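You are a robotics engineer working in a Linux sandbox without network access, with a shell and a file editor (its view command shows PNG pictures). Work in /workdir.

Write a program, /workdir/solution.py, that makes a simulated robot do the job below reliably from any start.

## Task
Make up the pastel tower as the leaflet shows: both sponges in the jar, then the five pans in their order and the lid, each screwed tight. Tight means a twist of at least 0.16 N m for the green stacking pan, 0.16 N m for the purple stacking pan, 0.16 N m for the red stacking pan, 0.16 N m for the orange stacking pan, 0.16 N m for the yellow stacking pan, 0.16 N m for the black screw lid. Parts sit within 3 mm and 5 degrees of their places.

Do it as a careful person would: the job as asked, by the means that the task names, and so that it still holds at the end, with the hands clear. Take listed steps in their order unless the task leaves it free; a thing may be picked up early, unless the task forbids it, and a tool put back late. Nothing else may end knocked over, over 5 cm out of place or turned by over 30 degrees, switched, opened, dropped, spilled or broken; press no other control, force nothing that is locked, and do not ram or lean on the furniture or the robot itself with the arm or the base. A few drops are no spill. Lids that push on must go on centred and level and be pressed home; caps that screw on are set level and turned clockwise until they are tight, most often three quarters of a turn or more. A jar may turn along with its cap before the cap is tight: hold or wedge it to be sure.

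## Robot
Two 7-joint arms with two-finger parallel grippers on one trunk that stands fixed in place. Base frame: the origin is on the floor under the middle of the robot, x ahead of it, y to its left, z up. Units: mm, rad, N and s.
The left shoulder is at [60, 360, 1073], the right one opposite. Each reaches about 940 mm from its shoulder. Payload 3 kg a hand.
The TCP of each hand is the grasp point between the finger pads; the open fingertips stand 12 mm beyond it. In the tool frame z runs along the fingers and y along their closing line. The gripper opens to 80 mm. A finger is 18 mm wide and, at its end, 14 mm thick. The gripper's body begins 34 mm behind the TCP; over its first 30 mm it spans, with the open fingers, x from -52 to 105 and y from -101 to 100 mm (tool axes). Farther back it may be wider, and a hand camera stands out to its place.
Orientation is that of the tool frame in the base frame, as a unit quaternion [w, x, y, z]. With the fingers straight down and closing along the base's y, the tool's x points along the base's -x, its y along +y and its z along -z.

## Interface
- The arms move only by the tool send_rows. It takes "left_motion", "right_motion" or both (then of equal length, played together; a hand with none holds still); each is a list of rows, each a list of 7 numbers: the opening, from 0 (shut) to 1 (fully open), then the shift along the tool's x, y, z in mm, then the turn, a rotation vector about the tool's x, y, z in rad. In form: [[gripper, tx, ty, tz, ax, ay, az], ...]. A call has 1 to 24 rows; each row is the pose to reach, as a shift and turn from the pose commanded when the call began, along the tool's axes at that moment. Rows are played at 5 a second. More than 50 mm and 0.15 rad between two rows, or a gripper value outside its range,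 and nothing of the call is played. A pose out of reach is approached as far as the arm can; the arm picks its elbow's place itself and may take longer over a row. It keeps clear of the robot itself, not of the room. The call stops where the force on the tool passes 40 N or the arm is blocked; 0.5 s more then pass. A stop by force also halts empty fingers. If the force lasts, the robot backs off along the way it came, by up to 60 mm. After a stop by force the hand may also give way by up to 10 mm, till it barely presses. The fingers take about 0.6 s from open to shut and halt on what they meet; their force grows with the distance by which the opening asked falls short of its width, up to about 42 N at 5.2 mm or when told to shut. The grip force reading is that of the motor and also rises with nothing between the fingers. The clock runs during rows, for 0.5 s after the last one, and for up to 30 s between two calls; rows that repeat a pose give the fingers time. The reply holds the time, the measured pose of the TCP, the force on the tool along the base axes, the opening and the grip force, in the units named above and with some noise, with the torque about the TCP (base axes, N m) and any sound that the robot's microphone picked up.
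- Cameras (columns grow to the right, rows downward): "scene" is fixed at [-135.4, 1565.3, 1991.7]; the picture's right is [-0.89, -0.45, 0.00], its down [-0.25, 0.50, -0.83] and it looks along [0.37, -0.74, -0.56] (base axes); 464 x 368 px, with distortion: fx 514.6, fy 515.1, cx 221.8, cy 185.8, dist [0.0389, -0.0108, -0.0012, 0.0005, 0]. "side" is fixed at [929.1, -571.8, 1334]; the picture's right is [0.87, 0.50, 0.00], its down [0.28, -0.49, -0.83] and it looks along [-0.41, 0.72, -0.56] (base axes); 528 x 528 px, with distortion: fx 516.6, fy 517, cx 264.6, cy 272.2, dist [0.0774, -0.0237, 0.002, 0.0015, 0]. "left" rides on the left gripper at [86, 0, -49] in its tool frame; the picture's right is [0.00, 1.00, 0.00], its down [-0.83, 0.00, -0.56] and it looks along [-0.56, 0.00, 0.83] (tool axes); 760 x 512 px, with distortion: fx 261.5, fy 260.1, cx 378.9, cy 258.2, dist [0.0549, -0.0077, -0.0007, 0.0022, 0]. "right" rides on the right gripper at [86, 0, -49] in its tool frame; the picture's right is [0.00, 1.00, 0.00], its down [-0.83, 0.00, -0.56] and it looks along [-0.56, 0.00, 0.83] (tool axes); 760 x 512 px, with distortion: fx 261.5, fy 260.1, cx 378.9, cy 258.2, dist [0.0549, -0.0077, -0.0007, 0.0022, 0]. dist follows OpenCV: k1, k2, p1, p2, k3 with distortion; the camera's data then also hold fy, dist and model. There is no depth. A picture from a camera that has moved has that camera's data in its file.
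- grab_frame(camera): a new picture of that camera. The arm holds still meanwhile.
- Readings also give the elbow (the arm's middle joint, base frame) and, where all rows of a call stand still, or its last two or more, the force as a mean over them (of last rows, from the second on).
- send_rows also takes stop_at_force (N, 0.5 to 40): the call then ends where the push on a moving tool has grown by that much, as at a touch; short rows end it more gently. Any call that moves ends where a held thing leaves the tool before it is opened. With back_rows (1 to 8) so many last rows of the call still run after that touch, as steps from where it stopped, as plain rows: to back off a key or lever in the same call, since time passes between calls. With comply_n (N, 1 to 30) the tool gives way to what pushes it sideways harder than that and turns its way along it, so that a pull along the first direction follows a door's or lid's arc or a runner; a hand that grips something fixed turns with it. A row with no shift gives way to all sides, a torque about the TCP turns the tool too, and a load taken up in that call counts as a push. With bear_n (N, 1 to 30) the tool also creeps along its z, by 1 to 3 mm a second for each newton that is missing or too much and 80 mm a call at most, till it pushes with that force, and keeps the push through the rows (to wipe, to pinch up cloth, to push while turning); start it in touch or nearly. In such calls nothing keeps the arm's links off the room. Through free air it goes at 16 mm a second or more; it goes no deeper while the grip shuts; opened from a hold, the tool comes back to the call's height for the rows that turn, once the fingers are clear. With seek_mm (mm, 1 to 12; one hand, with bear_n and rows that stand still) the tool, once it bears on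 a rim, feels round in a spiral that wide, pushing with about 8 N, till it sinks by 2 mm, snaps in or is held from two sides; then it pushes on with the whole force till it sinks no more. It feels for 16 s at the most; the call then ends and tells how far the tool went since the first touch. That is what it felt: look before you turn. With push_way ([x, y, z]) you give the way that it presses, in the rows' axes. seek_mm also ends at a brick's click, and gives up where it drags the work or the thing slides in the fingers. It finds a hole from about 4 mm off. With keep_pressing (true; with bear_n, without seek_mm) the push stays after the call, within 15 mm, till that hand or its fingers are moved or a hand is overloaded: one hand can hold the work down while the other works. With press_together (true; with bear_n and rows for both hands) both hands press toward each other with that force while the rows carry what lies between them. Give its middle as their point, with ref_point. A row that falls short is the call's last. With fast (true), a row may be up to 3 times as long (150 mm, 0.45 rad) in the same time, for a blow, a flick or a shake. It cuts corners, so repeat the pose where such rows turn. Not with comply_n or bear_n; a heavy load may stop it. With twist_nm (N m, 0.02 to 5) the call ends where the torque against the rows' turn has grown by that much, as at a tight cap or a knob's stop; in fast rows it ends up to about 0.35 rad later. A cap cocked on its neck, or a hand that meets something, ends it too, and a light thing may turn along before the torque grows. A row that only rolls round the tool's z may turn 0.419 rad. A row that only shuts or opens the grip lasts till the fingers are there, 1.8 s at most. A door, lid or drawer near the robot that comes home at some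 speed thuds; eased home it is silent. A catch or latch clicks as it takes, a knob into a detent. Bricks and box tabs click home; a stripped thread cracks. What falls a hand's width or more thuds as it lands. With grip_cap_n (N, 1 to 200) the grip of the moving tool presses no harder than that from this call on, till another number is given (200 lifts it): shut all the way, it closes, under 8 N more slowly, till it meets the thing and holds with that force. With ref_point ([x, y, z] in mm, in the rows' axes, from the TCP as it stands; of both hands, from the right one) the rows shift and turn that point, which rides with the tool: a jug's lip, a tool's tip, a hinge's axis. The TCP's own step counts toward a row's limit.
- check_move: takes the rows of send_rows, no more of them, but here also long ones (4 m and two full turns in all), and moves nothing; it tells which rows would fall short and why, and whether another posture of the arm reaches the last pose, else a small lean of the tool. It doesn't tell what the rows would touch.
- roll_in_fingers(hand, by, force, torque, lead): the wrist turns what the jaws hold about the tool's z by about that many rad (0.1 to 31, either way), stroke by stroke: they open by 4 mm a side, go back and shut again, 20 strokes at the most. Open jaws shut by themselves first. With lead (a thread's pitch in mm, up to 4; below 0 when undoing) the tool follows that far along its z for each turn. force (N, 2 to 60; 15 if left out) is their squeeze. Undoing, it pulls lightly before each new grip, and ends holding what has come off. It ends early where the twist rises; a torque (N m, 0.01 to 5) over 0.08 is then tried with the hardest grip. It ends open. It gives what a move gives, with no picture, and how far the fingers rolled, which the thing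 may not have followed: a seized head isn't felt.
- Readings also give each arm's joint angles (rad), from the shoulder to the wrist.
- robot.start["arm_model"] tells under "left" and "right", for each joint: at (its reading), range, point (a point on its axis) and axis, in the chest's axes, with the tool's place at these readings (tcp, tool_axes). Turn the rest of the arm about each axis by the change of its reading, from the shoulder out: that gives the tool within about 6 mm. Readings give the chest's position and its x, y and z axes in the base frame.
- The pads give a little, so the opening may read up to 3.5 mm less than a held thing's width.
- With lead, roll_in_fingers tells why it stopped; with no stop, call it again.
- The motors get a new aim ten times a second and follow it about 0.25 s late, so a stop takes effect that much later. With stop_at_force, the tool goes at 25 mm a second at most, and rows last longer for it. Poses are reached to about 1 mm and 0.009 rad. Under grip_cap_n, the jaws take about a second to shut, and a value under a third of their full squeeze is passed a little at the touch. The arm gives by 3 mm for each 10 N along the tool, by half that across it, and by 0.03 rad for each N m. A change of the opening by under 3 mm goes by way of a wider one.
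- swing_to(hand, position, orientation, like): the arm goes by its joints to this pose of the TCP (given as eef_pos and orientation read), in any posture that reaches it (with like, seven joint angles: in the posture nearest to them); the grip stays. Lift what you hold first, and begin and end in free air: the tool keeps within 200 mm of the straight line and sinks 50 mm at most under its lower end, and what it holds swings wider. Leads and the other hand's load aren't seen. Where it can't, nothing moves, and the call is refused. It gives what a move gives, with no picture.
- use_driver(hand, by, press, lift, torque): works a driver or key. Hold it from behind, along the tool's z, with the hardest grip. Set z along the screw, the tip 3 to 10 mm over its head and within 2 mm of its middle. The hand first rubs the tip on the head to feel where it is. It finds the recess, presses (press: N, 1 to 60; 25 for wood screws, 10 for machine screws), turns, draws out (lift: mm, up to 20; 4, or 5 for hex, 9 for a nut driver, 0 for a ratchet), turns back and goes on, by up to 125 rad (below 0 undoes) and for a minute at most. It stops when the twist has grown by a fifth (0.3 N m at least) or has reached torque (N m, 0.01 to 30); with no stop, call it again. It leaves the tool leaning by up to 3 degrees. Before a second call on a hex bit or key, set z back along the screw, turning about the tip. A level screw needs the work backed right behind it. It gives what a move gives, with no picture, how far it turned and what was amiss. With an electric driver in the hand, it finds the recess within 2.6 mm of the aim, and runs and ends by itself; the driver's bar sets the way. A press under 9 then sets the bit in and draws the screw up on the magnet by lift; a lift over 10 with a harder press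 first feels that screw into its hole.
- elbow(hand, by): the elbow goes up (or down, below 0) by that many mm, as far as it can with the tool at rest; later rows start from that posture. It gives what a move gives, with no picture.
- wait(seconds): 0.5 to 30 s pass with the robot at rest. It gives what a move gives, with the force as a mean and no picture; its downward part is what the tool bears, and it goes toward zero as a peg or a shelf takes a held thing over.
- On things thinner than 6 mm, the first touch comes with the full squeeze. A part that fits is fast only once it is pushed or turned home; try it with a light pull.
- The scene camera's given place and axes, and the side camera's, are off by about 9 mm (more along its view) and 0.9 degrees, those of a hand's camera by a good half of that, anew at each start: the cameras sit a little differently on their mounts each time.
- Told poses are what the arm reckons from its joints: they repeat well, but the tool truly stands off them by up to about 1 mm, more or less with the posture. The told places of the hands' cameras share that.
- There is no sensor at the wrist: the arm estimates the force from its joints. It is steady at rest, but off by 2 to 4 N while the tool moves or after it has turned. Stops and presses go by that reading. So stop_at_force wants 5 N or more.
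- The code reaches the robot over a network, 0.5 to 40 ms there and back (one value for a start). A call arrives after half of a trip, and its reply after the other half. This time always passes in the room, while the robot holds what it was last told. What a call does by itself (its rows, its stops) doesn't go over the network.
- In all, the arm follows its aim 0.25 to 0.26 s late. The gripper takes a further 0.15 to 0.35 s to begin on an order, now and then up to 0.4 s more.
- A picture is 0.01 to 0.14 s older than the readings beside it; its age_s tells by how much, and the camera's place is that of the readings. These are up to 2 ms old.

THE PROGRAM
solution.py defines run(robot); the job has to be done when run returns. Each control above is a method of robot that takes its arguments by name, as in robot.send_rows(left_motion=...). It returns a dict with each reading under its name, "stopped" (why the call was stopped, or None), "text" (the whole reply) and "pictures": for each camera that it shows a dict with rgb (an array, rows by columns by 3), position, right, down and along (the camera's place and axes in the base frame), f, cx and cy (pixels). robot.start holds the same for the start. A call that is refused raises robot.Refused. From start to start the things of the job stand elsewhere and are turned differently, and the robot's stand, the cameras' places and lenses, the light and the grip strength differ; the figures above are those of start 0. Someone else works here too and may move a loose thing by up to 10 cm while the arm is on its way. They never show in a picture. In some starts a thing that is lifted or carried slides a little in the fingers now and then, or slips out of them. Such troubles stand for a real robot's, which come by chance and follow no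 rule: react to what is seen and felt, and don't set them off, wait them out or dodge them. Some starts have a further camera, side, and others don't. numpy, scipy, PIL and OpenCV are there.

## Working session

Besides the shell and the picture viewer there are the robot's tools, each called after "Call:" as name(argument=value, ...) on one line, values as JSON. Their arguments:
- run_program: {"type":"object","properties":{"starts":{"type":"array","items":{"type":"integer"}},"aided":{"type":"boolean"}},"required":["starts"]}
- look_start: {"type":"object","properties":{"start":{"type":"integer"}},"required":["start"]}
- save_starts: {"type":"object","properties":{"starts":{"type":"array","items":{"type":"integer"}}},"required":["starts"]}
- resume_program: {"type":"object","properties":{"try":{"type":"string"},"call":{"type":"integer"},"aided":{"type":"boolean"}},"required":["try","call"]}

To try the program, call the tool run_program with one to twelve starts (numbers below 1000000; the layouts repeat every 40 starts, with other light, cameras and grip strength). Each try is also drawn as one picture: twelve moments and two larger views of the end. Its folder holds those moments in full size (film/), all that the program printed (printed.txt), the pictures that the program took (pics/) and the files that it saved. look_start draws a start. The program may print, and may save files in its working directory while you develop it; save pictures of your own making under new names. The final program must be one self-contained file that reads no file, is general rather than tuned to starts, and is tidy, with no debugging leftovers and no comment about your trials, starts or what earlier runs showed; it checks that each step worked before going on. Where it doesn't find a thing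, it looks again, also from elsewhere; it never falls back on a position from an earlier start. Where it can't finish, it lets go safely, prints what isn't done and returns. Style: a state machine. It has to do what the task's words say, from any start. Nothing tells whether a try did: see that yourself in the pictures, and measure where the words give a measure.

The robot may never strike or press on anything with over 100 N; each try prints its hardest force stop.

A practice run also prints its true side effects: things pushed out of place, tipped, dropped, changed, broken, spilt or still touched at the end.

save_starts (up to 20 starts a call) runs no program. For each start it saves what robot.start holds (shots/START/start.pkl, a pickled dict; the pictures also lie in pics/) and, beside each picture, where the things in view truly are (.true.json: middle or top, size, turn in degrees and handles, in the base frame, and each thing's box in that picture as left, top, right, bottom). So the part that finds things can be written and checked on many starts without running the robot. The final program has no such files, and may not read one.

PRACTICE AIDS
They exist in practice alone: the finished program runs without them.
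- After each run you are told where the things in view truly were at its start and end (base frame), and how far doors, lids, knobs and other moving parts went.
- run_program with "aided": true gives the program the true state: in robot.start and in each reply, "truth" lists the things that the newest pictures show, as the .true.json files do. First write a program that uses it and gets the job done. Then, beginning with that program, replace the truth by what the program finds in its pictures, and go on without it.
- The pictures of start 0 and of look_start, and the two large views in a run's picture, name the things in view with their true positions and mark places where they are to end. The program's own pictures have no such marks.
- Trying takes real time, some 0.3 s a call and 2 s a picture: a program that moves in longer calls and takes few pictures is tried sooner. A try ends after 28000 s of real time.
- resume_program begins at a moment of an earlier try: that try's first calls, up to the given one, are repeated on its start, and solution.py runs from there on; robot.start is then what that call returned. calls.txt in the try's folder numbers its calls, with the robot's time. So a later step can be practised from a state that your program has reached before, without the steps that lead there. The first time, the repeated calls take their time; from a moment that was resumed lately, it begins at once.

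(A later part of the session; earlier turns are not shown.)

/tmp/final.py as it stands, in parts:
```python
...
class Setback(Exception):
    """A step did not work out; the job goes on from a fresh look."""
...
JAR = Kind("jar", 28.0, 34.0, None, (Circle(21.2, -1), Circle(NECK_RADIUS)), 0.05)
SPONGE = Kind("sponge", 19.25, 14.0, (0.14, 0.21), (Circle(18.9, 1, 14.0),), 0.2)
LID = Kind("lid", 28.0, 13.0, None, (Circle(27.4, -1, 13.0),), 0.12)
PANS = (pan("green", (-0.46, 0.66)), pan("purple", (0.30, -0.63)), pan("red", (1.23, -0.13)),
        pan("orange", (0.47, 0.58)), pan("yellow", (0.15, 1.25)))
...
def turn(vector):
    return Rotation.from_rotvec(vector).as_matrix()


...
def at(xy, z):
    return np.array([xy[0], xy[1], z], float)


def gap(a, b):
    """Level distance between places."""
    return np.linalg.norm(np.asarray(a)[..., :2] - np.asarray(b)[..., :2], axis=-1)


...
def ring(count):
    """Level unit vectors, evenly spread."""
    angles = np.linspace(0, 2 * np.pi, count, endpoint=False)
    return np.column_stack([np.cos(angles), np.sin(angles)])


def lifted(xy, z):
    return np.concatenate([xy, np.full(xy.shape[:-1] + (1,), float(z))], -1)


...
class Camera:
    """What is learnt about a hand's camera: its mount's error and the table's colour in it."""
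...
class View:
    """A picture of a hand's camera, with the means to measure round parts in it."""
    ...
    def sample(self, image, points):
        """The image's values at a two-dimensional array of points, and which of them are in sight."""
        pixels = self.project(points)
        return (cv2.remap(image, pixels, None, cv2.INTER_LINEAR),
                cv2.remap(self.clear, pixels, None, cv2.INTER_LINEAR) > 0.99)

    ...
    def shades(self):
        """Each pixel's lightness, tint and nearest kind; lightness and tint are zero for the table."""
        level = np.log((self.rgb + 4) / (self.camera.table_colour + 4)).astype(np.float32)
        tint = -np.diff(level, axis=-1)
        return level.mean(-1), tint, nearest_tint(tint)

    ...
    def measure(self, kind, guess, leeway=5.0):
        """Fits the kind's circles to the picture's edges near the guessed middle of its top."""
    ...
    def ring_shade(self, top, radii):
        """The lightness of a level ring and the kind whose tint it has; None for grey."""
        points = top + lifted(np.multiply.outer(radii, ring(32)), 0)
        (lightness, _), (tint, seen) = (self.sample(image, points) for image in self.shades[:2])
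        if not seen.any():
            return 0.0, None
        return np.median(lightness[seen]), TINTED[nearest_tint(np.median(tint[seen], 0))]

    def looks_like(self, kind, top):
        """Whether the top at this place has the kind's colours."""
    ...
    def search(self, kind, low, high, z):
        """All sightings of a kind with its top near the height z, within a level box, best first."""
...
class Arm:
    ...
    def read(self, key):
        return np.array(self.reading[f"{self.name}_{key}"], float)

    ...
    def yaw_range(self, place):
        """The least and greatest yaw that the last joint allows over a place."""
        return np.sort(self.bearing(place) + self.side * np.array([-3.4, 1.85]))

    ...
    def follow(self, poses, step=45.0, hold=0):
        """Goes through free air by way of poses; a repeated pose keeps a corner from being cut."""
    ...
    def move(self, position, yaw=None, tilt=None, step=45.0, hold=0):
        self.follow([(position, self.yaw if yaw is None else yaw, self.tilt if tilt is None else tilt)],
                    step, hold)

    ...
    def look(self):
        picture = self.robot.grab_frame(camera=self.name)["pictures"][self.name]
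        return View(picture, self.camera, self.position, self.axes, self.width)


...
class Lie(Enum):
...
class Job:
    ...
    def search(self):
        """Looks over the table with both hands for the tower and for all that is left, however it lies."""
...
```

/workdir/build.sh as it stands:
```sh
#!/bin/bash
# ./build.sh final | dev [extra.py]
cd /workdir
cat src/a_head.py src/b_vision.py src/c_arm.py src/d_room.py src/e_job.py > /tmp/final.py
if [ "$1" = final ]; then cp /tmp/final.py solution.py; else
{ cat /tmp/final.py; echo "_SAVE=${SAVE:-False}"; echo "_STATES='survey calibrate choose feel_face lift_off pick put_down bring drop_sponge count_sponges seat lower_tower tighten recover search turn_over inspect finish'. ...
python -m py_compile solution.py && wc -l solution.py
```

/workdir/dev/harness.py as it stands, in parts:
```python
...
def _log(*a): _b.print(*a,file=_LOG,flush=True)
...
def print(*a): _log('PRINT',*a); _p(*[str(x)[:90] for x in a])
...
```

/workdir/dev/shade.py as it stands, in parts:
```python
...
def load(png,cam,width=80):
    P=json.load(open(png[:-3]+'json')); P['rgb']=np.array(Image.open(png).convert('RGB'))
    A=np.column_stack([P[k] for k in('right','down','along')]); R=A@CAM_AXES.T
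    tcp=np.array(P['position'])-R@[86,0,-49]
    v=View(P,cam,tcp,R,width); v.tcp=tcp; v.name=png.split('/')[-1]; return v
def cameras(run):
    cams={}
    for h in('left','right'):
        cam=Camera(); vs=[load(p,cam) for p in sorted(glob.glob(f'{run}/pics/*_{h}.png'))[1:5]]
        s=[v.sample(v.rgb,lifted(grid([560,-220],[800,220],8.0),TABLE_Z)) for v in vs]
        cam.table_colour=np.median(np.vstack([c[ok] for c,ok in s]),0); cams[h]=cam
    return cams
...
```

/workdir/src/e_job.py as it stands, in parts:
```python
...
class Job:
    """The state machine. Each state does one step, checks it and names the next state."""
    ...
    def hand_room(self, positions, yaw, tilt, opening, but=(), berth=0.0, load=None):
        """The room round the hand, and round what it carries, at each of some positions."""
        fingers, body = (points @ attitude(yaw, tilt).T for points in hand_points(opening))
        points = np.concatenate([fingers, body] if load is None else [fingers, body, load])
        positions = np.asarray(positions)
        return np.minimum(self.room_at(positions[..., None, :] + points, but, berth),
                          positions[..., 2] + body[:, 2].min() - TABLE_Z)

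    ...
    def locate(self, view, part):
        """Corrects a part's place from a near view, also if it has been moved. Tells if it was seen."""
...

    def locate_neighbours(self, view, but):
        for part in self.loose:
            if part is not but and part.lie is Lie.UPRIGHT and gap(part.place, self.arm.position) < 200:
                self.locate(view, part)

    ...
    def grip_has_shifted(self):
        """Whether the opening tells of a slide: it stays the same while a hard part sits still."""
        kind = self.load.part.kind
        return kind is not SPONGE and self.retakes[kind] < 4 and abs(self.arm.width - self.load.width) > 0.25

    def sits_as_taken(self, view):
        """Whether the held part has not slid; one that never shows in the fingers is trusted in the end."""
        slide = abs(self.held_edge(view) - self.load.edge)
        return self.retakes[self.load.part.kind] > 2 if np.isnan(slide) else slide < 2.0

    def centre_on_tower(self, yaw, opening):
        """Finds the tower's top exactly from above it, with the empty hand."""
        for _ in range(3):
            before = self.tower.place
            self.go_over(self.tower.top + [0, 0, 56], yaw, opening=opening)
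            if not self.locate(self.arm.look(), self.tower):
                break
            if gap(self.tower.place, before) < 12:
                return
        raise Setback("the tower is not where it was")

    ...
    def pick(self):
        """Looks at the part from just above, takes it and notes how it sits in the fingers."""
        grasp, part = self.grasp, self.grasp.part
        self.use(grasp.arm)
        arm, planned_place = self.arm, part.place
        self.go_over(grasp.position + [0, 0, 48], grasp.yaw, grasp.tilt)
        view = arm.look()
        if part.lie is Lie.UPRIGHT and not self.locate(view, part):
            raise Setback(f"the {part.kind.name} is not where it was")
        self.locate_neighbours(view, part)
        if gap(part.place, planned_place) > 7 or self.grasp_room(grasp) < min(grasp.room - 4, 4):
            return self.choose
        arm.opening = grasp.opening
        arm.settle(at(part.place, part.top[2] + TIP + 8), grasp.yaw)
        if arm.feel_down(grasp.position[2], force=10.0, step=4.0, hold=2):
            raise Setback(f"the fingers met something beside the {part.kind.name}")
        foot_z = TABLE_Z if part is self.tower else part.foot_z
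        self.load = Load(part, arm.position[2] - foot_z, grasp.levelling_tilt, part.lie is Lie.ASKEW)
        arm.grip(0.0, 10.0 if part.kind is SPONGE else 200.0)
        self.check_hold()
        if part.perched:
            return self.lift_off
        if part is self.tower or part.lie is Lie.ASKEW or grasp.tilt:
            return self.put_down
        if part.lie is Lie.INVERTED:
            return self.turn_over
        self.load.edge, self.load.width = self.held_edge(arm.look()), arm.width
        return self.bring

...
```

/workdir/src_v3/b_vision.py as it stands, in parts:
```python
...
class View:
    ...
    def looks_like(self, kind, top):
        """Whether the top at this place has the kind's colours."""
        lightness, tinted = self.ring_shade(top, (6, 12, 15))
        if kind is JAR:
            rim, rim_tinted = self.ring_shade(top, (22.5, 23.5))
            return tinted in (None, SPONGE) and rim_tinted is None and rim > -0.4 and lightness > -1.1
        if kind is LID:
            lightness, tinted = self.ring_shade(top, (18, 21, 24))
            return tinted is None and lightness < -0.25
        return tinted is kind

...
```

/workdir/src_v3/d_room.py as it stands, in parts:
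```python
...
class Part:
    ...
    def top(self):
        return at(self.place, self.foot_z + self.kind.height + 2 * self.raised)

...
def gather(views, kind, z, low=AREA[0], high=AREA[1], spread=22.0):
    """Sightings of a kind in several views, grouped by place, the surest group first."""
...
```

```bash
cd /workdir && cat > /tmp/st.py <<'EOF'
import pickle,numpy as np
np.set_printoptions(precision=2,suppress=True,linewidth=200)
R=pickle.load(open('/tmp/marg0.pkl','rb'))+pickle.load(open('/tmp/marg1.pkl','rb'))
q=[0,1,5,25,50,75,95,99,100]
print(len(R))
for kn in sorted({(r[2],r[3]) for r in R}):
    X=[r for r in R if (r[2],r[3])==kn]
    print(kn,len(X),'rejected',sum(not r[-1] for r in X),'support',np.percentile([r[4] for r in X],q))
J=[r for r in R if r[2]=='jar' and r[4]>0.7]
for tint in (None,'sponge'):
    X=[r for r in J if r[7]==tint]
    print('jar',tint,len(X))
    for n,f in(('inside',lambda r:r[6]),('rim',lambda r:r[8]),('in-rim',lambda r:r[6]-r[8]),('around',lambda r:r[12]),('rim-around',lambda r:r[8]-r[12])):
        print('   ',n,np.percentile([f(r) for r in X],q))
print('jar low support'); 
for r in [r for r in R if r[2]=='jar' and r[4]<=0.7][:40]: print('   ',r[0][5:],r[1],np.array([r[4],r[5],r[6],r[8],r[12]]),r[7],r[9],r[-1])
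print('jar rejected, high support')
for r in [r for r in J if not r[-1]]: print('   ',r[0][5:],r[1],np.array([r[4],r[5],r[6],r[8],r[12]]),r[7],r[9],r[-1])
for z in (753.,851.3):
    X=[r for r in R if r[2]=='lid' and r[3]==z and r[4]>0.6]
    print('lid',z,len(X),np.percentile([r[10] for r in X],q),'around',np.percentile([r[12] for r in X],q),[ (r[0][5:],r[1],round(r[4],2),round(float(r[10]),2),r[11]) for r in X if not r[-1]][:10])
EOF
python3 /tmp/st.py
```

```text
2949
('green pan', 759.7) 141 rejected 0 support [0.45 1.   1.   1.   1.   1.   1.   1.   1.  ]
('green pan', 788) 263 rejected 0 support [0.45 0.5  0.78 0.98 1.   1.   1.   1.   1.  ]
('jar', 774.0) 481 rejected 17 support [0.45 0.52 0.72 0.83 0.88 0.91 0.95 0.97 0.98]
('lid', 753.0) 120 rejected 23 support [0.45 0.45 0.45 0.51 0.84 0.93 0.98 1.   1.  ]
('lid', 851.3) 203 rejected 1 support [0.5  0.56 0.8  0.98 1.   1.   1.   1.   1.  ]
('orange pan', 759.7) 134 rejected 0 support [0.48 1.   1.   1.   1.   1.   1.   1.   1.  ]
('orange pan', 830) 228 rejected 0 support [0.47 0.73 0.79 0.88 1.   1.   1.   1.   1.  ]
('purple pan', 759.7) 176 rejected 0 support [0.45 0.57 1.   1.   1.   1.   1.   1.   1.  ]
('purple pan', 802) 238 rejected 0 support [0.48 0.56 0.8  0.96 1.   1.   1.   1.   1.  ]
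('red pan', 759.7) 119 rejected 0 support [0.52 1.   1.   1.   1.   1.   1.   1.   1.  ]
('red pan', 816) 248 rejected 0 support [0.48 0.62 0.78 0.93 1.   1.   1.   1.   1.  ]
('sponge', 754.0) 230 rejected 0 support [0.45 0.45 0.49 0.55 0.8  0.89 0.98 1.   1.  ]
('yellow pan', 759.7) 140 rejected 0 support [0.52 0.71 1.   1.   1.   1.   1.   1.   1.  ]
('yellow pan', 844) 228 rejected 0 support [0.47 0.75 0.81 0.98 1.   1.   1.   1.   1.  ]
jar None 157
    inside [-1.22 -1.14 -1.09 -0.91 -0.77 -0.63 -0.53 -0.42 -0.39]
    rim [-0.67 -0.52 -0.35 -0.13 -0.01  0.1   0.21  0.27  0.28]
    in-rim [-1.01 -1.   -0.98 -0.85 -0.76 -0.68 -0.48 -0.39 -0.37]
    around [-0.65 -0.58 -0.48 -0.36 -0.28 -0.22 -0.1  -0.03  0.01]
    rim-around [-0.22 -0.09  0.01  0.23  0.28  0.33  0.41  0.47  0.48]
jar sponge 308
    inside [-1.02 -0.95 -0.81 -0.58 -0.34 -0.14 -0.03  0.04  0.12]
    rim [-0.59 -0.45 -0.25 -0.05  0.06  0.15  0.25  0.3   0.33]
    in-rim [-0.9  -0.87 -0.78 -0.65 -0.32 -0.24  0.01  0.18  0.31]
    around [-0.51 -0.47 -0.39 -0.27 -0.21 -0.14 -0.08 -0.05 -0.01]
    rim-around [-0.23 -0.16 -0.02  0.2   0.28  0.34  0.42  0.46  0.48]
jar low support
    024_start72 078_left.png [ 0.5   0.92 -0.85  0.   -0.28] None None True
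    026_start1017 143_right.png [ 0.66 -1.1  -0.13  0.05 -0.18] sponge None True
    027_start1011 121_left.png [ 0.51  0.77 -0.08  0.09 -0.12] sponge None True
    027_start2028 167_right.png [ 0.7  -1.21 -0.06  0.13 -0.1 ] sponge None True
    027_start32 078_left.png [ 0.56  1.31 -0.89 -0.01 -0.21] None None True
    027_start32 087_left.png [ 0.46  1.16 -0.72 -0.01 -0.22] sponge None True
    028_start5027 117_right.png [ 0.56  0.48 -0.62 -0.05 -0.18] None None True
    028_start5027 175_right.png [ 0.54 -0.18 -0.22 -0.07 -0.17] sponge None True
    035_start6034 164_right.png [ 0.55  0.05 -0.09  0.03 -0.13] sponge None True
    020_start5 131_right.png [ 0.64 -0.74 -0.29 -0.08 -0.23] sponge None True
    024_start79 091_left.png [ 0.48  1.63 -0.48 -0.33 -0.18] sponge None True
    024_start79 114_left.png [ 0.56  1.6  -0.43 -0.23 -0.12] sponge None True
    025_start2 073_right.png [ 0.45  1.65 -1.05 -0.65 -0.43] None None False
    026_start1011 113_left.png [ 0.52  0.91 -0.62  0.02 -0.23] sponge None True
    027_start2030 138_right.png [ 0.61 -0.6  -0.12  0.08 -0.27] sponge None True
    028_start5020 138_right.png [ 0.69  1.75 -0.08 -0.2  -0.17] sponge None True
jar rejected, high support
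    027_start2006 055_right.png [ 0.86  2.15 -1.01 -0.51 -0.43] None None False
    027_start2006 120_right.png [ 0.92  1.78 -0.14 -0.46 -0.32] sponge None False
    028_start5018 055_right.png [ 0.82  2.42 -0.89 -0.51 -0.29] None None False
    020_start16 135_right.png [ 0.91  1.53 -0.29 -0.41 -0.24] sponge None False
    020_start2 106_right.png [ 0.92  2.04 -0.84 -0.4  -0.53] None None False
    020_start2 115_right.png [ 0.92  2.44 -0.81 -0.59 -0.51] sponge sponge False
    025_start2 120_right.png [ 0.9   2.38 -0.8  -0.57 -0.48] sponge sponge False
    035_start6004 052_left.png [ 0.73  2.19 -1.09 -0.67 -0.65] None None False
    035_start6004 090_left.png [ 0.77  2.1  -0.92 -0.52 -0.57] None None False
    035_start6016 055_right.png [ 0.82 -1.45 -1.13 -0.15 -0.44] None None False
    035_start6016 142_right.png [ 0.88 -1.44 -1.13 -0.14 -0.41] None None False
    035_start6016 197_right.png [ 0.84 -1.45 -1.16 -0.17 -0.45] None None False
    035_start6016 225_right.png [ 0.88 -1.44 -1.12 -0.15 -0.43] None None False
    035_start6016 252_right.png [ 0.83 -1.45 -1.22 -0.2  -0.5 ] None None False
    035_start6016 305_right.png [ 0.88 -1.45 -1.13 -0.16 -0.44] None None False
    035_start6031 089_right.png [ 0.92  1.97 -0.67 -0.45 -0.22] sponge None False
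lid 753.0 79 [-1.33 -1.3  -1.27 -1.16 -1.01 -0.7  -0.5  -0.37 -0.27] around [-0.54 -0.46 -0.4  -0.29 -0.23 -0.15 -0.09 -0.04 -0.04] [('025_start33', '154_left.png', np.float64(0.61), -0.27, 'sponge')]
lid 851.3 197 [-1.44 -1.33 -1.27 -1.19 -1.12 -1.02 -0.81 -0.67 -0.56] around [-0.56 -0.48 -0.36 -0.28 -0.22 -0.15 -0.07 -0.05 -0.03] []
```

```bash
cd /workdir && cat > dev/margins2.py <<'EOF'
import sys,pickle
exec(open('/workdir/dev/shade.py').read().split("if __name__")[0])
ll=View.looks_like
KN={'sponge jar':JAR,'round tinting sponge':SPONGE,'black screw lid':LID,**{k.name.split()[0]+' stacking pan':k for k in PANS}}
rows=[]
for run in sorted(glob.glob('runs/02[567]_*'))[int(sys.argv[1])::2]:
    for f in sorted(glob.glob(run+'/*.pkl')):
        st=f.split('/')[-1][5:-4]
        if st not in('pick','bring','count_sponges','tighten'): continue
        d=pickle.load(open(f,'rb')); r=d['read']; P=d['pic']
        if not d['truth']: continue
        h=min(('left','right'),key=lambda h:np.linalg.norm(np.array(r[h+'_eef_pos'])-P['position']))
        cam=Camera(); cam.mount=d['mount'][h]; cam.table_colour=d['colour'][h]
        R=Rotation.from_quat(np.roll(r[h+'_orientation'],-1)).as_matrix(); tcp=np.array(r[h+'_eef_pos'])
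        T=[t for t in d['truth'] if t['name'] in KN and gap(t['centre'],tcp)<12 and t['foot_top_z'][1]<tcp[2]-25 and t['tilt']<3]
        if not T: continue
        t=max(T,key=lambda t:t['foot_top_z'][1]); kind=KN[t['name']]
        v=View(P,cam,tcp,R,r[h+'_gripper_width'])
        View.looks_like=lambda *a:True
        s=v.measure(kind,at(t['centre'],t['foot_top_z'][1]),7.0)
        View.looks_like=ll
        a=v.ring_shade(s.top,(6,12,15)); b=v.ring_shade(s.top,(22.5,23.5)); c=v.ring_shade(s.top,(18,21,24))
        def tint(radii):
            pts=s.top+lifted(np.multiply.outer(radii,ring(32)),0); x,seen=v.sample(v.shades[1],pts); return np.median(x[seen],0)
        rows.append(dict(f=f,st=st,kind=kind.name,sup=s.support,swell=s.swell,inside=a[0],rim=b[0],face=c[0],ok=bool(v.looks_like(kind,s.top)),t_in=tint((6,12,15)),t_rim=tint((22.5,23.5)),t_face=tint((18,21,24)),err=gap(s.top,t['centre'])))
pickle.dump(rows,open(f'/tmp/margb{sys.argv[1]}.pkl','wb'))
EOF
(OMP_NUM_THREADS=1 python3 dev/margins2.py 0 & OMP_NUM_THREADS=1 python3 dev/margins2.py 1; wait) 2>&1 | tail
cat > /tmp/st2.py <<'EOF'
import pickle,numpy as np
np.set_printoptions(precision=2,suppress=True,linewidth=200)
R=pickle.load(open('/tmp/margb0.pkl','rb'))+pickle.load(open('/tmp/margb1.pkl','rb'))
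q=[0,1,5,50,95,99,100]
for k in sorted({r['kind'] for r in R}):
    X=[r for r in R if r['kind']==k]
    print(k,len(X),'rejected',sum(not r['ok'] for r in X),'sup',np.percentile([r['sup'] for r in X],q),'swell',np.percentile([r['swell'] for r in X],[0,50,100]))
    keys={'jar':('inside','rim','t_rim','t_in'),'lid':('face','t_face'),'sponge':('t_in',)}.get(k,())
    for n in keys: print('    ',n,np.percentile([r[n] for r in X],q,axis=0).T.tolist().__repr__()[:0],np.percentile([r[n] for r in X],q,axis=0).T.ravel())
for r in sorted([r for r in R if r['kind']=='lid'],key=lambda r:-r['face'])[:4]+sorted([r for r in R if r['kind']=='lid'],key=lambda r:r['sup'])[:4]: print(r['f'],r['sup'],r['face'],r['err'])
EOF
python3 /tmp/st2.py
```

```text
green pan 156 rejected 0 sup [0.77 0.78 0.81 1.   1.   1.   1.  ] swell [-0.44  0.06  0.37]
jar 212 rejected 0 sup [0.68 0.7  0.75 0.89 0.95 0.97 0.97] swell [-0.34  0.01  0.41]
     inside  [-1.09 -1.   -0.92 -0.58 -0.07 -0.04 -0.01]
     rim  [-0.21 -0.15 -0.08  0.09  0.21  0.25  0.32]
     t_rim  [-0.    0.01  0.01  0.02  0.03  0.03  0.04  0.    0.    0.01  0.02  0.04  0.05  0.05]
     t_in  [0.01 0.02 0.02 0.15 0.17 0.18 0.18 0.01 0.02 0.02 0.23 0.27 0.29 0.29]
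lid 138 rejected 0 sup [0.7  0.73 0.83 1.   1.   1.   1.  ] swell [-0.6 -0.   0.6]
     face  [-1.34 -1.3  -1.25 -1.1  -0.62 -0.52 -0.5 ]
     t_face  [-0.02 -0.01 -0.01  0.    0.02  0.02  0.03 -0.06 -0.05 -0.04 -0.02  0.01  0.01  0.02]
orange pan 149 rejected 2 sup [0.   0.36 0.8  1.   1.   1.   1.  ] swell [-0.06  0.2   5.81]
purple pan 149 rejected 0 sup [0.59 0.78 0.81 1.   1.   1.   1.  ] swell [-0.32  0.04  0.57]
red pan 153 rejected 1 sup [0.   0.75 0.81 1.   1.   1.   1.  ] swell [-0.35  0.08  5.6 ]
sponge 72 rejected 0 sup [0.67 0.67 0.75 0.85 0.95 0.99 1.  ] swell [-0.48 -0.11  0.26]
     t_in  [0.14 0.14 0.15 0.16 0.18 0.19 0.19 0.22 0.22 0.23 0.26 0.29 0.3  0.3 ]
yellow pan 149 rejected 0 sup [0.75 0.77 0.83 1.   1.   1.   1.  ] swell [-0.07  0.18  0.65]
runs/025_start36/0341_pick.pkl 0.78125 -0.5002134 0.887525686693265
runs/025_start33/0384_pick.pkl 0.953125 -0.51572824 0.41737479272134936
runs/027_start2022/0390_pick.pkl 0.71875 -0.52610564 0.04635416223818238
runs/026_start1001/0407_pick.pkl 0.90625 -0.556747 0.9031028536181255
runs/027_start1011/0333_pick.pkl 0.703125 -0.73966444 1.9636900254188605
runs/027_start2022/0390_pick.pkl 0.71875 -0.52610564 0.04635416223818238
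runs/025_start2/0429_tighten.pkl 0.75 -1.1642965 0.6704260536930785
runs/025_start2/0451_tighten.pkl 0.765625 -1.0593665 0.3100153043485183
```

```bash
cd /workdir && cat > dev/falsejar.py <<'EOF'
import sys,pickle
exec(open('/workdir/dev/shade.py').read().split("if __name__")[0])
exec(open('/workdir/src/d_room.py').read())
ll=View.looks_like
def lax(self,kind,top):
    if kind is not JAR: return ll(self,kind,top)
    lightness,tinted=self.ring_shade(top,(6,12,15)); rim,rt=self.ring_shade(top,(22.5,23.5))
    return tinted in(None,SPONGE) and rt is None and rim>-0.7
View.looks_like=lax
rows=[]
for run in sorted(glob.glob('runs/02[45678]_*')+glob.glob('runs/035_*'))[int(sys.argv[1])::2]:
    cams=cameras(run); views=[]
    for h in('left','right'):
        views+=[load(p,cams[h],w) for p,w in zip(sorted(glob.glob(f'{run}/pics/*_{h}.png'))[1:5],(0,80,80,80))]
    G=gather(views,JAR,774.,np.array([330.,-520]),np.array([980.,520]),40.0)
    for i,g in enumerate(G):
        for s in g:
            rows.append((run,i,len(g),s.view.name,s.top[:2],s.support,s.view.ring_shade(s.top,(6,12,15))[0],s.view.ring_shade(s.top,(22.5,23.5))[0]))
pickle.dump(rows,open(f'/tmp/fj{sys.argv[1]}.pkl','wb'))
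EOF
(OMP_NUM_THREADS=1 python3 dev/falsejar.py 0 & OMP_NUM_THREADS=1 python3 dev/falsejar.py 1; wait) 2>&1 | tail
cat > /tmp/st3.py <<'EOF'
import pickle,numpy as np
np.set_printoptions(precision=2,suppress=True,linewidth=200)
R=pickle.load(open('/tmp/fj0.pkl','rb'))+pickle.load(open('/tmp/fj1.pkl','rb'))
q=[0,1,5,50,95,99,100]
T=[r for r in R if r[1]==0]; F=[r for r in R if r[1]>0]
for n,X in(('true',T),('false',F)):
    print(n,len(X),'inside',np.percentile([r[6] for r in X],q),'rim',np.percentile([r[7] for r in X],q),'diff',np.percentile([r[6]-r[7] for r in X],q),'sup',np.percentile([r[5] for r in X],q))
for lim in (-1.1,-1.5,-9):
    out=[]
    for run in sorted({r[0] for r in R}):
        sc={}
        for r in R:
            if r[0]==run and r[6]>lim and r[7]>-0.4: sc[r[1]]=sc.get(r[1],0)+r[5]**4
        out.append((sc.get(0,0),max([v for k,v in sc.items() if k] or [0]),run))
    print(lim,'least true',np.sort([o[0] for o in out])[:4],'most false',np.sort([o[1] for o in out])[-4:],'least margin',sorted((round(float(o[0]-o[1]),2),o[2][5:]) for o in out)[:3])
for r in sorted(F,key=lambda r:r[6])[:14]: print(r[0][5:],r[2],r[3],r[4],np.array(r[5:]))
EOF
python3 /tmp/st3.py
```

```text
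true 406 inside [-0.86 -0.75 -0.63 -0.36 -0.03  0.11  0.29] rim [-0.03  0.03  0.12  0.29  0.45  0.48  0.57] diff [-0.98 -0.9  -0.83 -0.65 -0.41 -0.27 -0.22] sup [0.7  0.81 0.86 0.96 1.   1.   1.  ]
Traceback (most recent call last):
  File "/tmp/st3.py", line 7, in <module>
    print(n,len(X),'inside',np.percentile([r[6] for r in X],q),'rim',np.percentile([r[7] for r in X],q),'diff',np.percentile([r[6]-r[7] for r in X],q),'sup',np.percentile([r[5] for r in X],q))
                            ~~~~~~~~~~~~~^^^^^^^^^^^^^^^^^^^^^
    return _quantile_unchecked(
        a, q, axis, out, overwrite_input, method, keepdims, weights)
    return _ureduce(a,
                    func=_quantile_ureduce_func,
    ...<5 lines>...
                    overwrite_input=overwrite_input,
                    method=method)
    r = func(a, **kwargs)
    result = _quantile(arr,
                       quantiles=q,
    ...<2 lines>...
                       out=out,
                       weights=wgt)
    slices_having_nans = np.isnan(arr[-1, ...])
                                  ~~~^^^^^^^^^
IndexError: index -1 is out of bounds for axis 0 with size 0
```

```bash
cd /workdir && cat > dev/falsejar2.py <<'EOF'
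import sys,pickle
exec(open('/workdir/dev/shade.py').read().split("if __name__")[0])
ll=View.looks_like
def lax(self,kind,top):
    if kind is not JAR: return ll(self,kind,top)
    lightness,tinted=self.ring_shade(top,(6,12,15)); rim,rt=self.ring_shade(top,(22.5,23.5))
    return tinted in(None,SPONGE) and rt is None and rim>-0.7
View.looks_like=lax
n=0
for run in sorted(glob.glob('runs/02[567]_*'))[int(sys.argv[1])::2]:
    for f in sorted(glob.glob(run+'/*.pkl')):
        st=f.split('/')[-1][5:-4]
        if st not in('pick','calibrate','bring','count_sponges'): continue
        d=pickle.load(open(f,'rb')); r=d['read']; P=d['pic']
        if not d['truth']: continue
        h=min(('left','right'),key=lambda h:np.linalg.norm(np.array(r[h+'_eef_pos'])-P['position']))
        cam=Camera(); cam.mount=d['mount'][h]; cam.table_colour=d['colour'][h]
        R=Rotation.from_quat(np.roll(r[h+'_orientation'],-1)).as_matrix(); tcp=np.array(r[h+'_eef_pos'])
        if tcp[2]>870: continue
        v=View(P,cam,tcp,R,r[h+'_gripper_width']); n+=1
        jar=[t for t in d['truth'] if t['name']=='sponge jar']
        for s in v.search(JAR,tcp[:2]-125,tcp[:2]+125,774.):
            if jar and gap(jar[0]['centre'],s.top)<8: continue
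            near=min(d['truth'],key=lambda t:gap(t['centre'],s.top))
            print(f[5:],near['name'],round(gap(near['centre'],s.top)),'sup %.2f swell %.2f inside %.2f rim %.2f'%(s.support,s.swell,v.ring_shade(s.top,(6,12,15))[0],v.ring_shade(s.top,(22.5,23.5))[0]))
print(n,'views')
EOF
(OMP_NUM_THREADS=1 python3 dev/falsejar2.py 0 & OMP_NUM_THREADS=1 python3 dev/falsejar2.py 1; wait) 2>&1 | tail -40
```

```text
535 views
564 views
```

```bash
cd /workdir && cp -r src src_028 && python3 - <<'EOF'
import re
def sub(f,a,b):
    s=open(f).read(); assert s.count(a)==1,(f,a,s.count(a)); open(f,'w').write(s.replace(a,b))
sub('src/b_vision.py','''        lightness, tinted = self.ring_shade(top, (6, 12, 15))
        if kind is JAR:
            rim, rim_tinted = self.ring_shade(top, (22.5, 23.5))
            return tinted in (None, SPONGE) and rim_tinted is None and rim > -0.4 and lightness > -1.1
''','''        tinted = self.ring_shade(top, (6, 12, 15))[1]
        if kind is JAR:
            rim, rim_tinted = self.ring_shade(top, (22.5, 23.5))
            return tinted in (None, SPONGE) and rim_tinted is None and rim > -0.6
''')
sub('src/e_job.py','''    def locate_neighbours(self, view, but):
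''','''    def look_again(self, part):
        """Looks for a part that did not show under the hand, as in its shadow or under a gloss:
        from higher up, and from both sides where there is room to turn. Tells if it was seen."""
        arm = self.arm
        position, yaw, tilt = arm.position, arm.yaw, arm.tilt
        high = position + [0, 0, 35]
        turned = () if tilt else np.clip([yaw + 1.2, yaw - 1.2], *arm.yaw_range(position))
        sides = [side for side in turned
                 if all(self.hand_room(high, way, tilt, arm.width) > 15 for way in np.linspace(yaw, side, 7))]
        for side in (yaw, *sides):
            arm.move(high, side, hold=2)
            seen = self.locate(arm.look(), part)
            if seen:
                break
        arm.follow([(high, yaw, tilt)] * 2 + [(position, yaw, tilt)], step=30.0, hold=2)
        return seen

    def locate_neighbours(self, view, but):
''')
sub('src/e_job.py','''            if not self.locate(self.arm.look(), self.tower):
                break
''','''            if not (self.locate(self.arm.look(), self.tower) or self.look_again(self.tower)):
                break
''')
sub('src/e_job.py','''        if part.lie is Lie.UPRIGHT and not self.locate(view, part):
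''','''        if part.lie is Lie.UPRIGHT and not (self.locate(view, part) or self.look_again(part)):
''')
sub('src/e_job.py','''        view = arm.look()
        if not self.locate(view, tower):
            if load.misses and kind is not SPONGE:
                return self.lower_tower
            raise Setback("the tower is not where it was")
        if self.grip_has_shifted() or not self.sits_as_taken(view):
''','''        view = arm.look()
        sits_true = self.sits_as_taken(view)
        if not self.locate(view, tower):
            if load.misses and kind is not SPONGE:
                return self.lower_tower
            if not self.look_again(tower):
                raise Setback("the tower is not where it was")
        if self.grip_has_shifted() or not sits_true:
''')
EOF
cat > dev/x_blind.py <<'EOF'
# forces the first close look (and, in turn, the higher and the first side look) to miss
import sys as _sys
_loc=Job.locate; _la=Job.look_again; _B={'n':0,'skip':0,'c':0}
def _locate(self,view,part):
    who=_sys._getframe(1).f_code.co_name
    if who in('pick','bring','centre_on_tower') and not (who=='bring' and self.load.misses):
        _B['c']+=1
        if who!='centre_on_tower' or _B['c']%3==0:
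            before=part.place; ok=_loc(self,view,part); _B['near']=part.place if ok else None; part.place=before
            return False
    if who=='look_again' and _B['skip']>0:
        _B['skip']-=1; return False
    return _loc(self,view,part)
def _again(self,part):
    _B['n']+=1; _B['skip']=_B['n']%2
    s=_B['skip']; r=_la(self,part)
    _log('     AGAIN',_STATE[0],part.kind.name,'skip',s,'seen',r,'off near view',None if _B['near'] is None else round(float(gap(part.place,_B['near'])),2))
    return r
Job.locate=_locate; Job.look_again=_again
EOF
./build.sh dev dev/x_blind.py; awk 'length>112' src/*.py | head
```

```text
1517 solution.py
```

Call:
run_program(starts=[6016,6024,6031,6037], aided=true)

```text
start 6016: the program ran to its end; ended at 931 s after 552 calls; force stops 0; side effects: none; picture: runs/036_start6016/film.png
truly, at the start (base frame, mm): sponge jar middle [483.0, -123.0, 757.0], turned -115.0 degrees; round tinting sponge middle [468.0, -15.0, 747.0], turned -169.0 degrees; round tinting sponge middle [576.0, -304.0, 747.0], turned -91.0 degrees; green stacking pan middle [591.0, -148.0, 750.0], turned -53.0 degrees; purple stacking pan middle [686.0, -43.0, 750.0], turned 103.0 degrees; red stacking pan middle [580.0, -10.0, 750.0], turned 92.0 degrees; orange stacking pan middle [723.0, 197.0, 750.0], turned -31.0 degrees; yellow stacking pan middle [636.0, 137.0, 750.0], turned 87.0 degrees; black screw lid middle [751.0, -181.0, 746.0], turned -155.0 degrees; crepe leaf middle [614.0, 365.0, 770.0], turned 0.0 degrees; small petal middle [492.0, 350.0, 772.0], turned 0.0 degrees; crepe leaf middle [614.0, 435.0, 770.0], turned 0.0 degrees; leaflet middle [921.0, 46.0, 873.0], turned -90.0 degrees; petal drying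 bar middle [588.0, 400.0, 750.0], turned -90.0 degrees; small petal middle [492.0, 400.0, 772.0], turned 0.0 degrees; small petal middle [492.0, 450.0, 772.0], turned 0.0 degrees
truly, at the end (base frame, mm): sponge jar middle [529.0, 97.0, 757.0], turned 123.0 degrees; round tinting sponge middle [529.0, 97.0, 751.0], turned 70.0 degrees; round tinting sponge middle [529.0, 95.0, 765.0], turned 148.0 degrees; green stacking pan middle [529.0, 97.0, 778.0], turned -170.0 degrees; purple stacking pan middle [529.0, 97.0, 792.0], turned 113.0 degrees; red stacking pan middle [529.0, 97.0, 806.0], turned -140.0 degrees; orange stacking pan middle [529.0, 97.0, 820.0], turned -136.0 degrees; yellow stacking pan middle [529.0, 97.0, 834.0], turned 144.0 degrees; black screw lid middle [529.0, 97.0, 845.0], turned 52.0 degrees; small petal middle [492.0, 450.0, 772.0], turned 0.0 degrees; small petal middle [492.0, 400.0, 772.0], turned 0.0 degrees; small petal middle [492.0, 500.0, 772.0], turned 0.0 degrees; small petal middle [492.0, 350.0, 772.0], turned 0.0 degrees; small petal middle [492.0, 550.0, 772.0], turned 0.0 degrees; petal drying bar middle [478.0, 450.0, 750.0], turned -90.0 degrees; crepe leaf middle [614.0, 435.0, 770.0], turned 0.0 degrees
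Setback in pick: the fingers met something beside the sponge
Setback in pick: the sponge is not where it was
The tower is made up.
calls 552 real 1184

start 6024: the program ran to its end; ended at 908 s after 561 calls; force stops 0; side effects: none; picture: runs/036_start6024/film.png
truly, at the start (base frame, mm): sponge jar middle [519.0, -49.0, 757.0], turned 78.0 degrees; round tinting sponge middle [501.0, 40.0, 747.0], turned -59.0 degrees; round tinting sponge middle [408.0, -155.0, 747.0], turned -67.0 degrees; green stacking pan middle [628.0, 58.0, 750.0], turned -74.0 degrees; purple stacking pan middle [418.0, -72.0, 750.0], turned -142.0 degrees; red stacking pan middle [605.0, -140.0, 750.0], turned -61.0 degrees; orange stacking pan middle [626.0, 164.0, 750.0], turned -175.0 degrees; yellow stacking pan middle [627.0, -51.0, 750.0], turned 24.0 degrees; black screw lid middle [732.0, -221.0, 746.0], turned -50.0 degrees; crepe leaf middle [564.0, 415.0, 770.0], turned 0.0 degrees; small petal middle [442.0, 400.0, 772.0], turned 0.0 degrees; leaflet middle [802.0, 54.0, 873.0], turned -97.0 degrees; small petal middle [442.0, 450.0, 772.0], turned 0.0 degrees; crepe leaf middle [564.0, 485.0, 770.0], turned 0.0 degrees; petal drying bar middle [538.0, 450.0, 750.0], turned -90.0 degrees; small petal middle [442.0, 500.0, 772.0], turned 0.0 degrees
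truly, at the end (base frame, mm): sponge jar middle [516.0, -61.0, 757.0], turned 173.0 degrees; round tinting sponge middle [516.0, -60.0, 751.0], turned 37.0 degrees; round tinting sponge middle [517.0, -60.0, 765.0], turned 28.0 degrees; green stacking pan middle [516.0, -61.0, 778.0], turned 24.0 degrees; purple stacking pan middle [516.0, -61.0, 792.0], turned 129.0 degrees; red stacking pan middle [516.0, -61.0, 806.0], turned 117.0 degrees; orange stacking pan middle [516.0, -61.0, 820.0], turned 16.0 degrees; yellow stacking pan middle [516.0, -61.0, 834.0], turned 170.0 degrees; black screw lid middle [516.0, -61.0, 845.0], turned -132.0 degrees; small petal middle [442.0, 450.0, 772.0], turned 0.0 degrees; small petal middle [442.0, 400.0, 772.0], turned 0.0 degrees; small petal middle [442.0, 500.0, 772.0], turned 0.0 degrees; small petal middle [442.0, 550.0, 772.0], turned 0.0 degrees; petal drying bar middle [428.0, 500.0, 750.0], turned -90.0 degrees; small petal middle [442.0, 600.0, 772.0], turned 0.0 degrees; crepe leaf middle [564.0, 415.0, 770.0], turned 0.0 degrees
The green pan does not sit true in the fingers; it is taken afresh.
The yellow pan does not sit true in the fingers; it is taken afresh.
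Setback in pick: the lid is not where it was
The lid does not sit true in the fingers; it is taken afresh.
The tower is made up.
calls 561 real 1189

start 6031: the program ran to its end; ended at 1071 s after 663 calls; force stops 0; side effects: none; picture: runs/036_start6031/film.png
truly, at the start (base frame, mm): sponge jar middle [758.0, 38.0, 757.0], turned 4.0 degrees; round tinting sponge middle [713.0, 134.0, 747.0], turned 5.0 degrees; round tinting sponge middle [567.0, -219.0, 747.0], turned -24.0 degrees; green stacking pan middle [535.0, 60.0, 750.0], turned -34.0 degrees; purple stacking pan middle [506.0, -122.0, 750.0], turned 76.0 degrees; red stacking pan middle [649.0, 27.0, 750.0], turned 125.0 degrees; orange stacking pan middle [551.0, 266.0, 750.0], turned -118.0 degrees; yellow stacking pan middle [619.0, -80.0, 750.0], turned -173.0 degrees; black screw lid middle [684.0, -173.0, 746.0], turned 101.0 degrees; crepe leaf middle [614.0, 415.0, 770.0], turned 0.0 degrees; small petal middle [492.0, 400.0, 772.0], turned 0.0 degrees; crepe leaf middle [614.0, 485.0, 770.0], turned 0.0 degrees; petal drying bar middle [588.0, 450.0, 750.0], turned -90.0 degrees; small petal middle [492.0, 450.0, 772.0], turned 0.0 degrees; small petal middle [492.0, 500.0, 772.0], turned 0.0 degrees; leaflet middle [937.0, -9.0, 873.0], turned -82.0 degrees
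truly, at the end (base frame, mm): sponge jar middle [626.0, 145.0, 757.0], turned -171.0 degrees; round tinting sponge middle [627.0, 145.0, 765.0], turned -160.0 degrees; round tinting sponge middle [626.0, 144.0, 751.0], turned 174.0 degrees; green stacking pan middle [626.0, 145.0, 778.0], turned 168.0 degrees; purple stacking pan middle [626.0, 145.0, 792.0], turned 73.0 degrees; red stacking pan middle [626.0, 145.0, 806.0], turned -89.0 degrees; orange stacking pan middle [626.0, 145.0, 820.0], turned 162.0 degrees; yellow stacking pan middle [626.0, 145.0, 834.0], turned -33.0 degrees; black screw lid middle [626.0, 145.0, 845.0], turned 51.0 degrees; small petal middle [492.0, 450.0, 772.0], turned 0.0 degrees; small petal middle [492.0, 500.0, 772.0], turned 0.0 degrees; small petal middle [492.0, 400.0, 772.0], turned 0.0 degrees; small petal middle [492.0, 550.0, 772.0], turned 0.0 degrees; petal drying bar middle [478.0, 500.0, 750.0], turned -90.0 degrees; small petal middle [492.0, 600.0, 772.0], turned 0.0 degrees; crepe leaf middle [614.0, 485.0, 770.0], turned 0.0 degrees
The red pan does not sit true in the fingers; it is taken afresh.
The red pan does not sit true in the fingers; it is taken afresh.
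Setback in bring: stopped in row 14 (left hand): the held thing left the tool; the command
The yellow pan does not sit true in the fingers; it is taken afresh.
Setback in bring: stopped in row 10 (left hand): the held thing left the tool; the command
The tower is made up.
calls 663 real 1401

start 6037: the program ran to its end; ended at 820 s after 485 calls; force stops 0; side effects: none; picture: runs/036_start6037/film.png
truly, at the start (base frame, mm): sponge jar middle [700.0, -114.0, 757.0], turned 163.0 degrees; round tinting sponge middle [503.0, 131.0, 747.0], turned -128.0 degrees; round tinting sponge middle [482.0, -116.0, 747.0], turned -3.0 degrees; green stacking pan middle [730.0, -218.0, 750.0], turned 14.0 degrees; purple stacking pan middle [750.0, 280.0, 750.0], turned 12.0 degrees; red stacking pan middle [582.0, -152.0, 750.0], turned 1.0 degrees; orange stacking pan middle [799.0, 111.0, 750.0], turned -10.0 degrees; yellow stacking pan middle [694.0, 1.0, 750.0], turned 172.0 degrees; black screw lid middle [539.0, 3.0, 746.0], turned 72.0 degrees; small petal middle [542.0, 400.0, 772.0], turned 0.0 degrees; crepe leaf middle [664.0, 415.0, 770.0], turned 0.0 degrees; small petal middle [542.0, 450.0, 772.0], turned 0.0 degrees; petal drying bar middle [638.0, 450.0, 750.0], turned -90.0 degrees; crepe leaf middle [664.0, 485.0, 770.0], turned 0.0 degrees; small petal middle [542.0, 500.0, 772.0], turned 0.0 degrees; petal drying bar middle [528.0, 500.0, 750.0], turned -90.0 degrees
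truly, at the end (base frame, mm): sponge jar middle [621.0, 126.0, 757.0], turned 107.0 degrees; round tinting sponge middle [621.0, 126.0, 751.0], turned 175.0 degrees; round tinting sponge middle [621.0, 127.0, 765.0], turned -60.0 degrees; green stacking pan middle [621.0, 126.0, 778.0], turned -36.0 degrees; purple stacking pan middle [621.0, 126.0, 792.0], turned 86.0 degrees; red stacking pan middle [621.0, 126.0, 806.0], turned -134.0 degrees; orange stacking pan middle [621.0, 126.0, 820.0], turned -20.0 degrees; yellow stacking pan middle [621.0, 126.0, 834.0], turned -40.0 degrees; black screw lid middle [621.0, 126.0, 845.0], turned -16.0 degrees; small petal middle [542.0, 450.0, 772.0], turned 0.0 degrees; small petal middle [542.0, 500.0, 772.0], turned 0.0 degrees; small petal middle [542.0, 400.0, 772.0], turned 0.0 degrees; small petal middle [542.0, 550.0, 772.0], turned 0.0 degrees; petal drying bar middle [528.0, 500.0, 750.0], turned -90.0 degrees; small petal middle [542.0, 600.0, 772.0], turned 0.0 degrees; crepe leaf middle [664.0, 485.0, 770.0], turned 0.0 degrees
The tower is made up.
calls 485 real 1091
```

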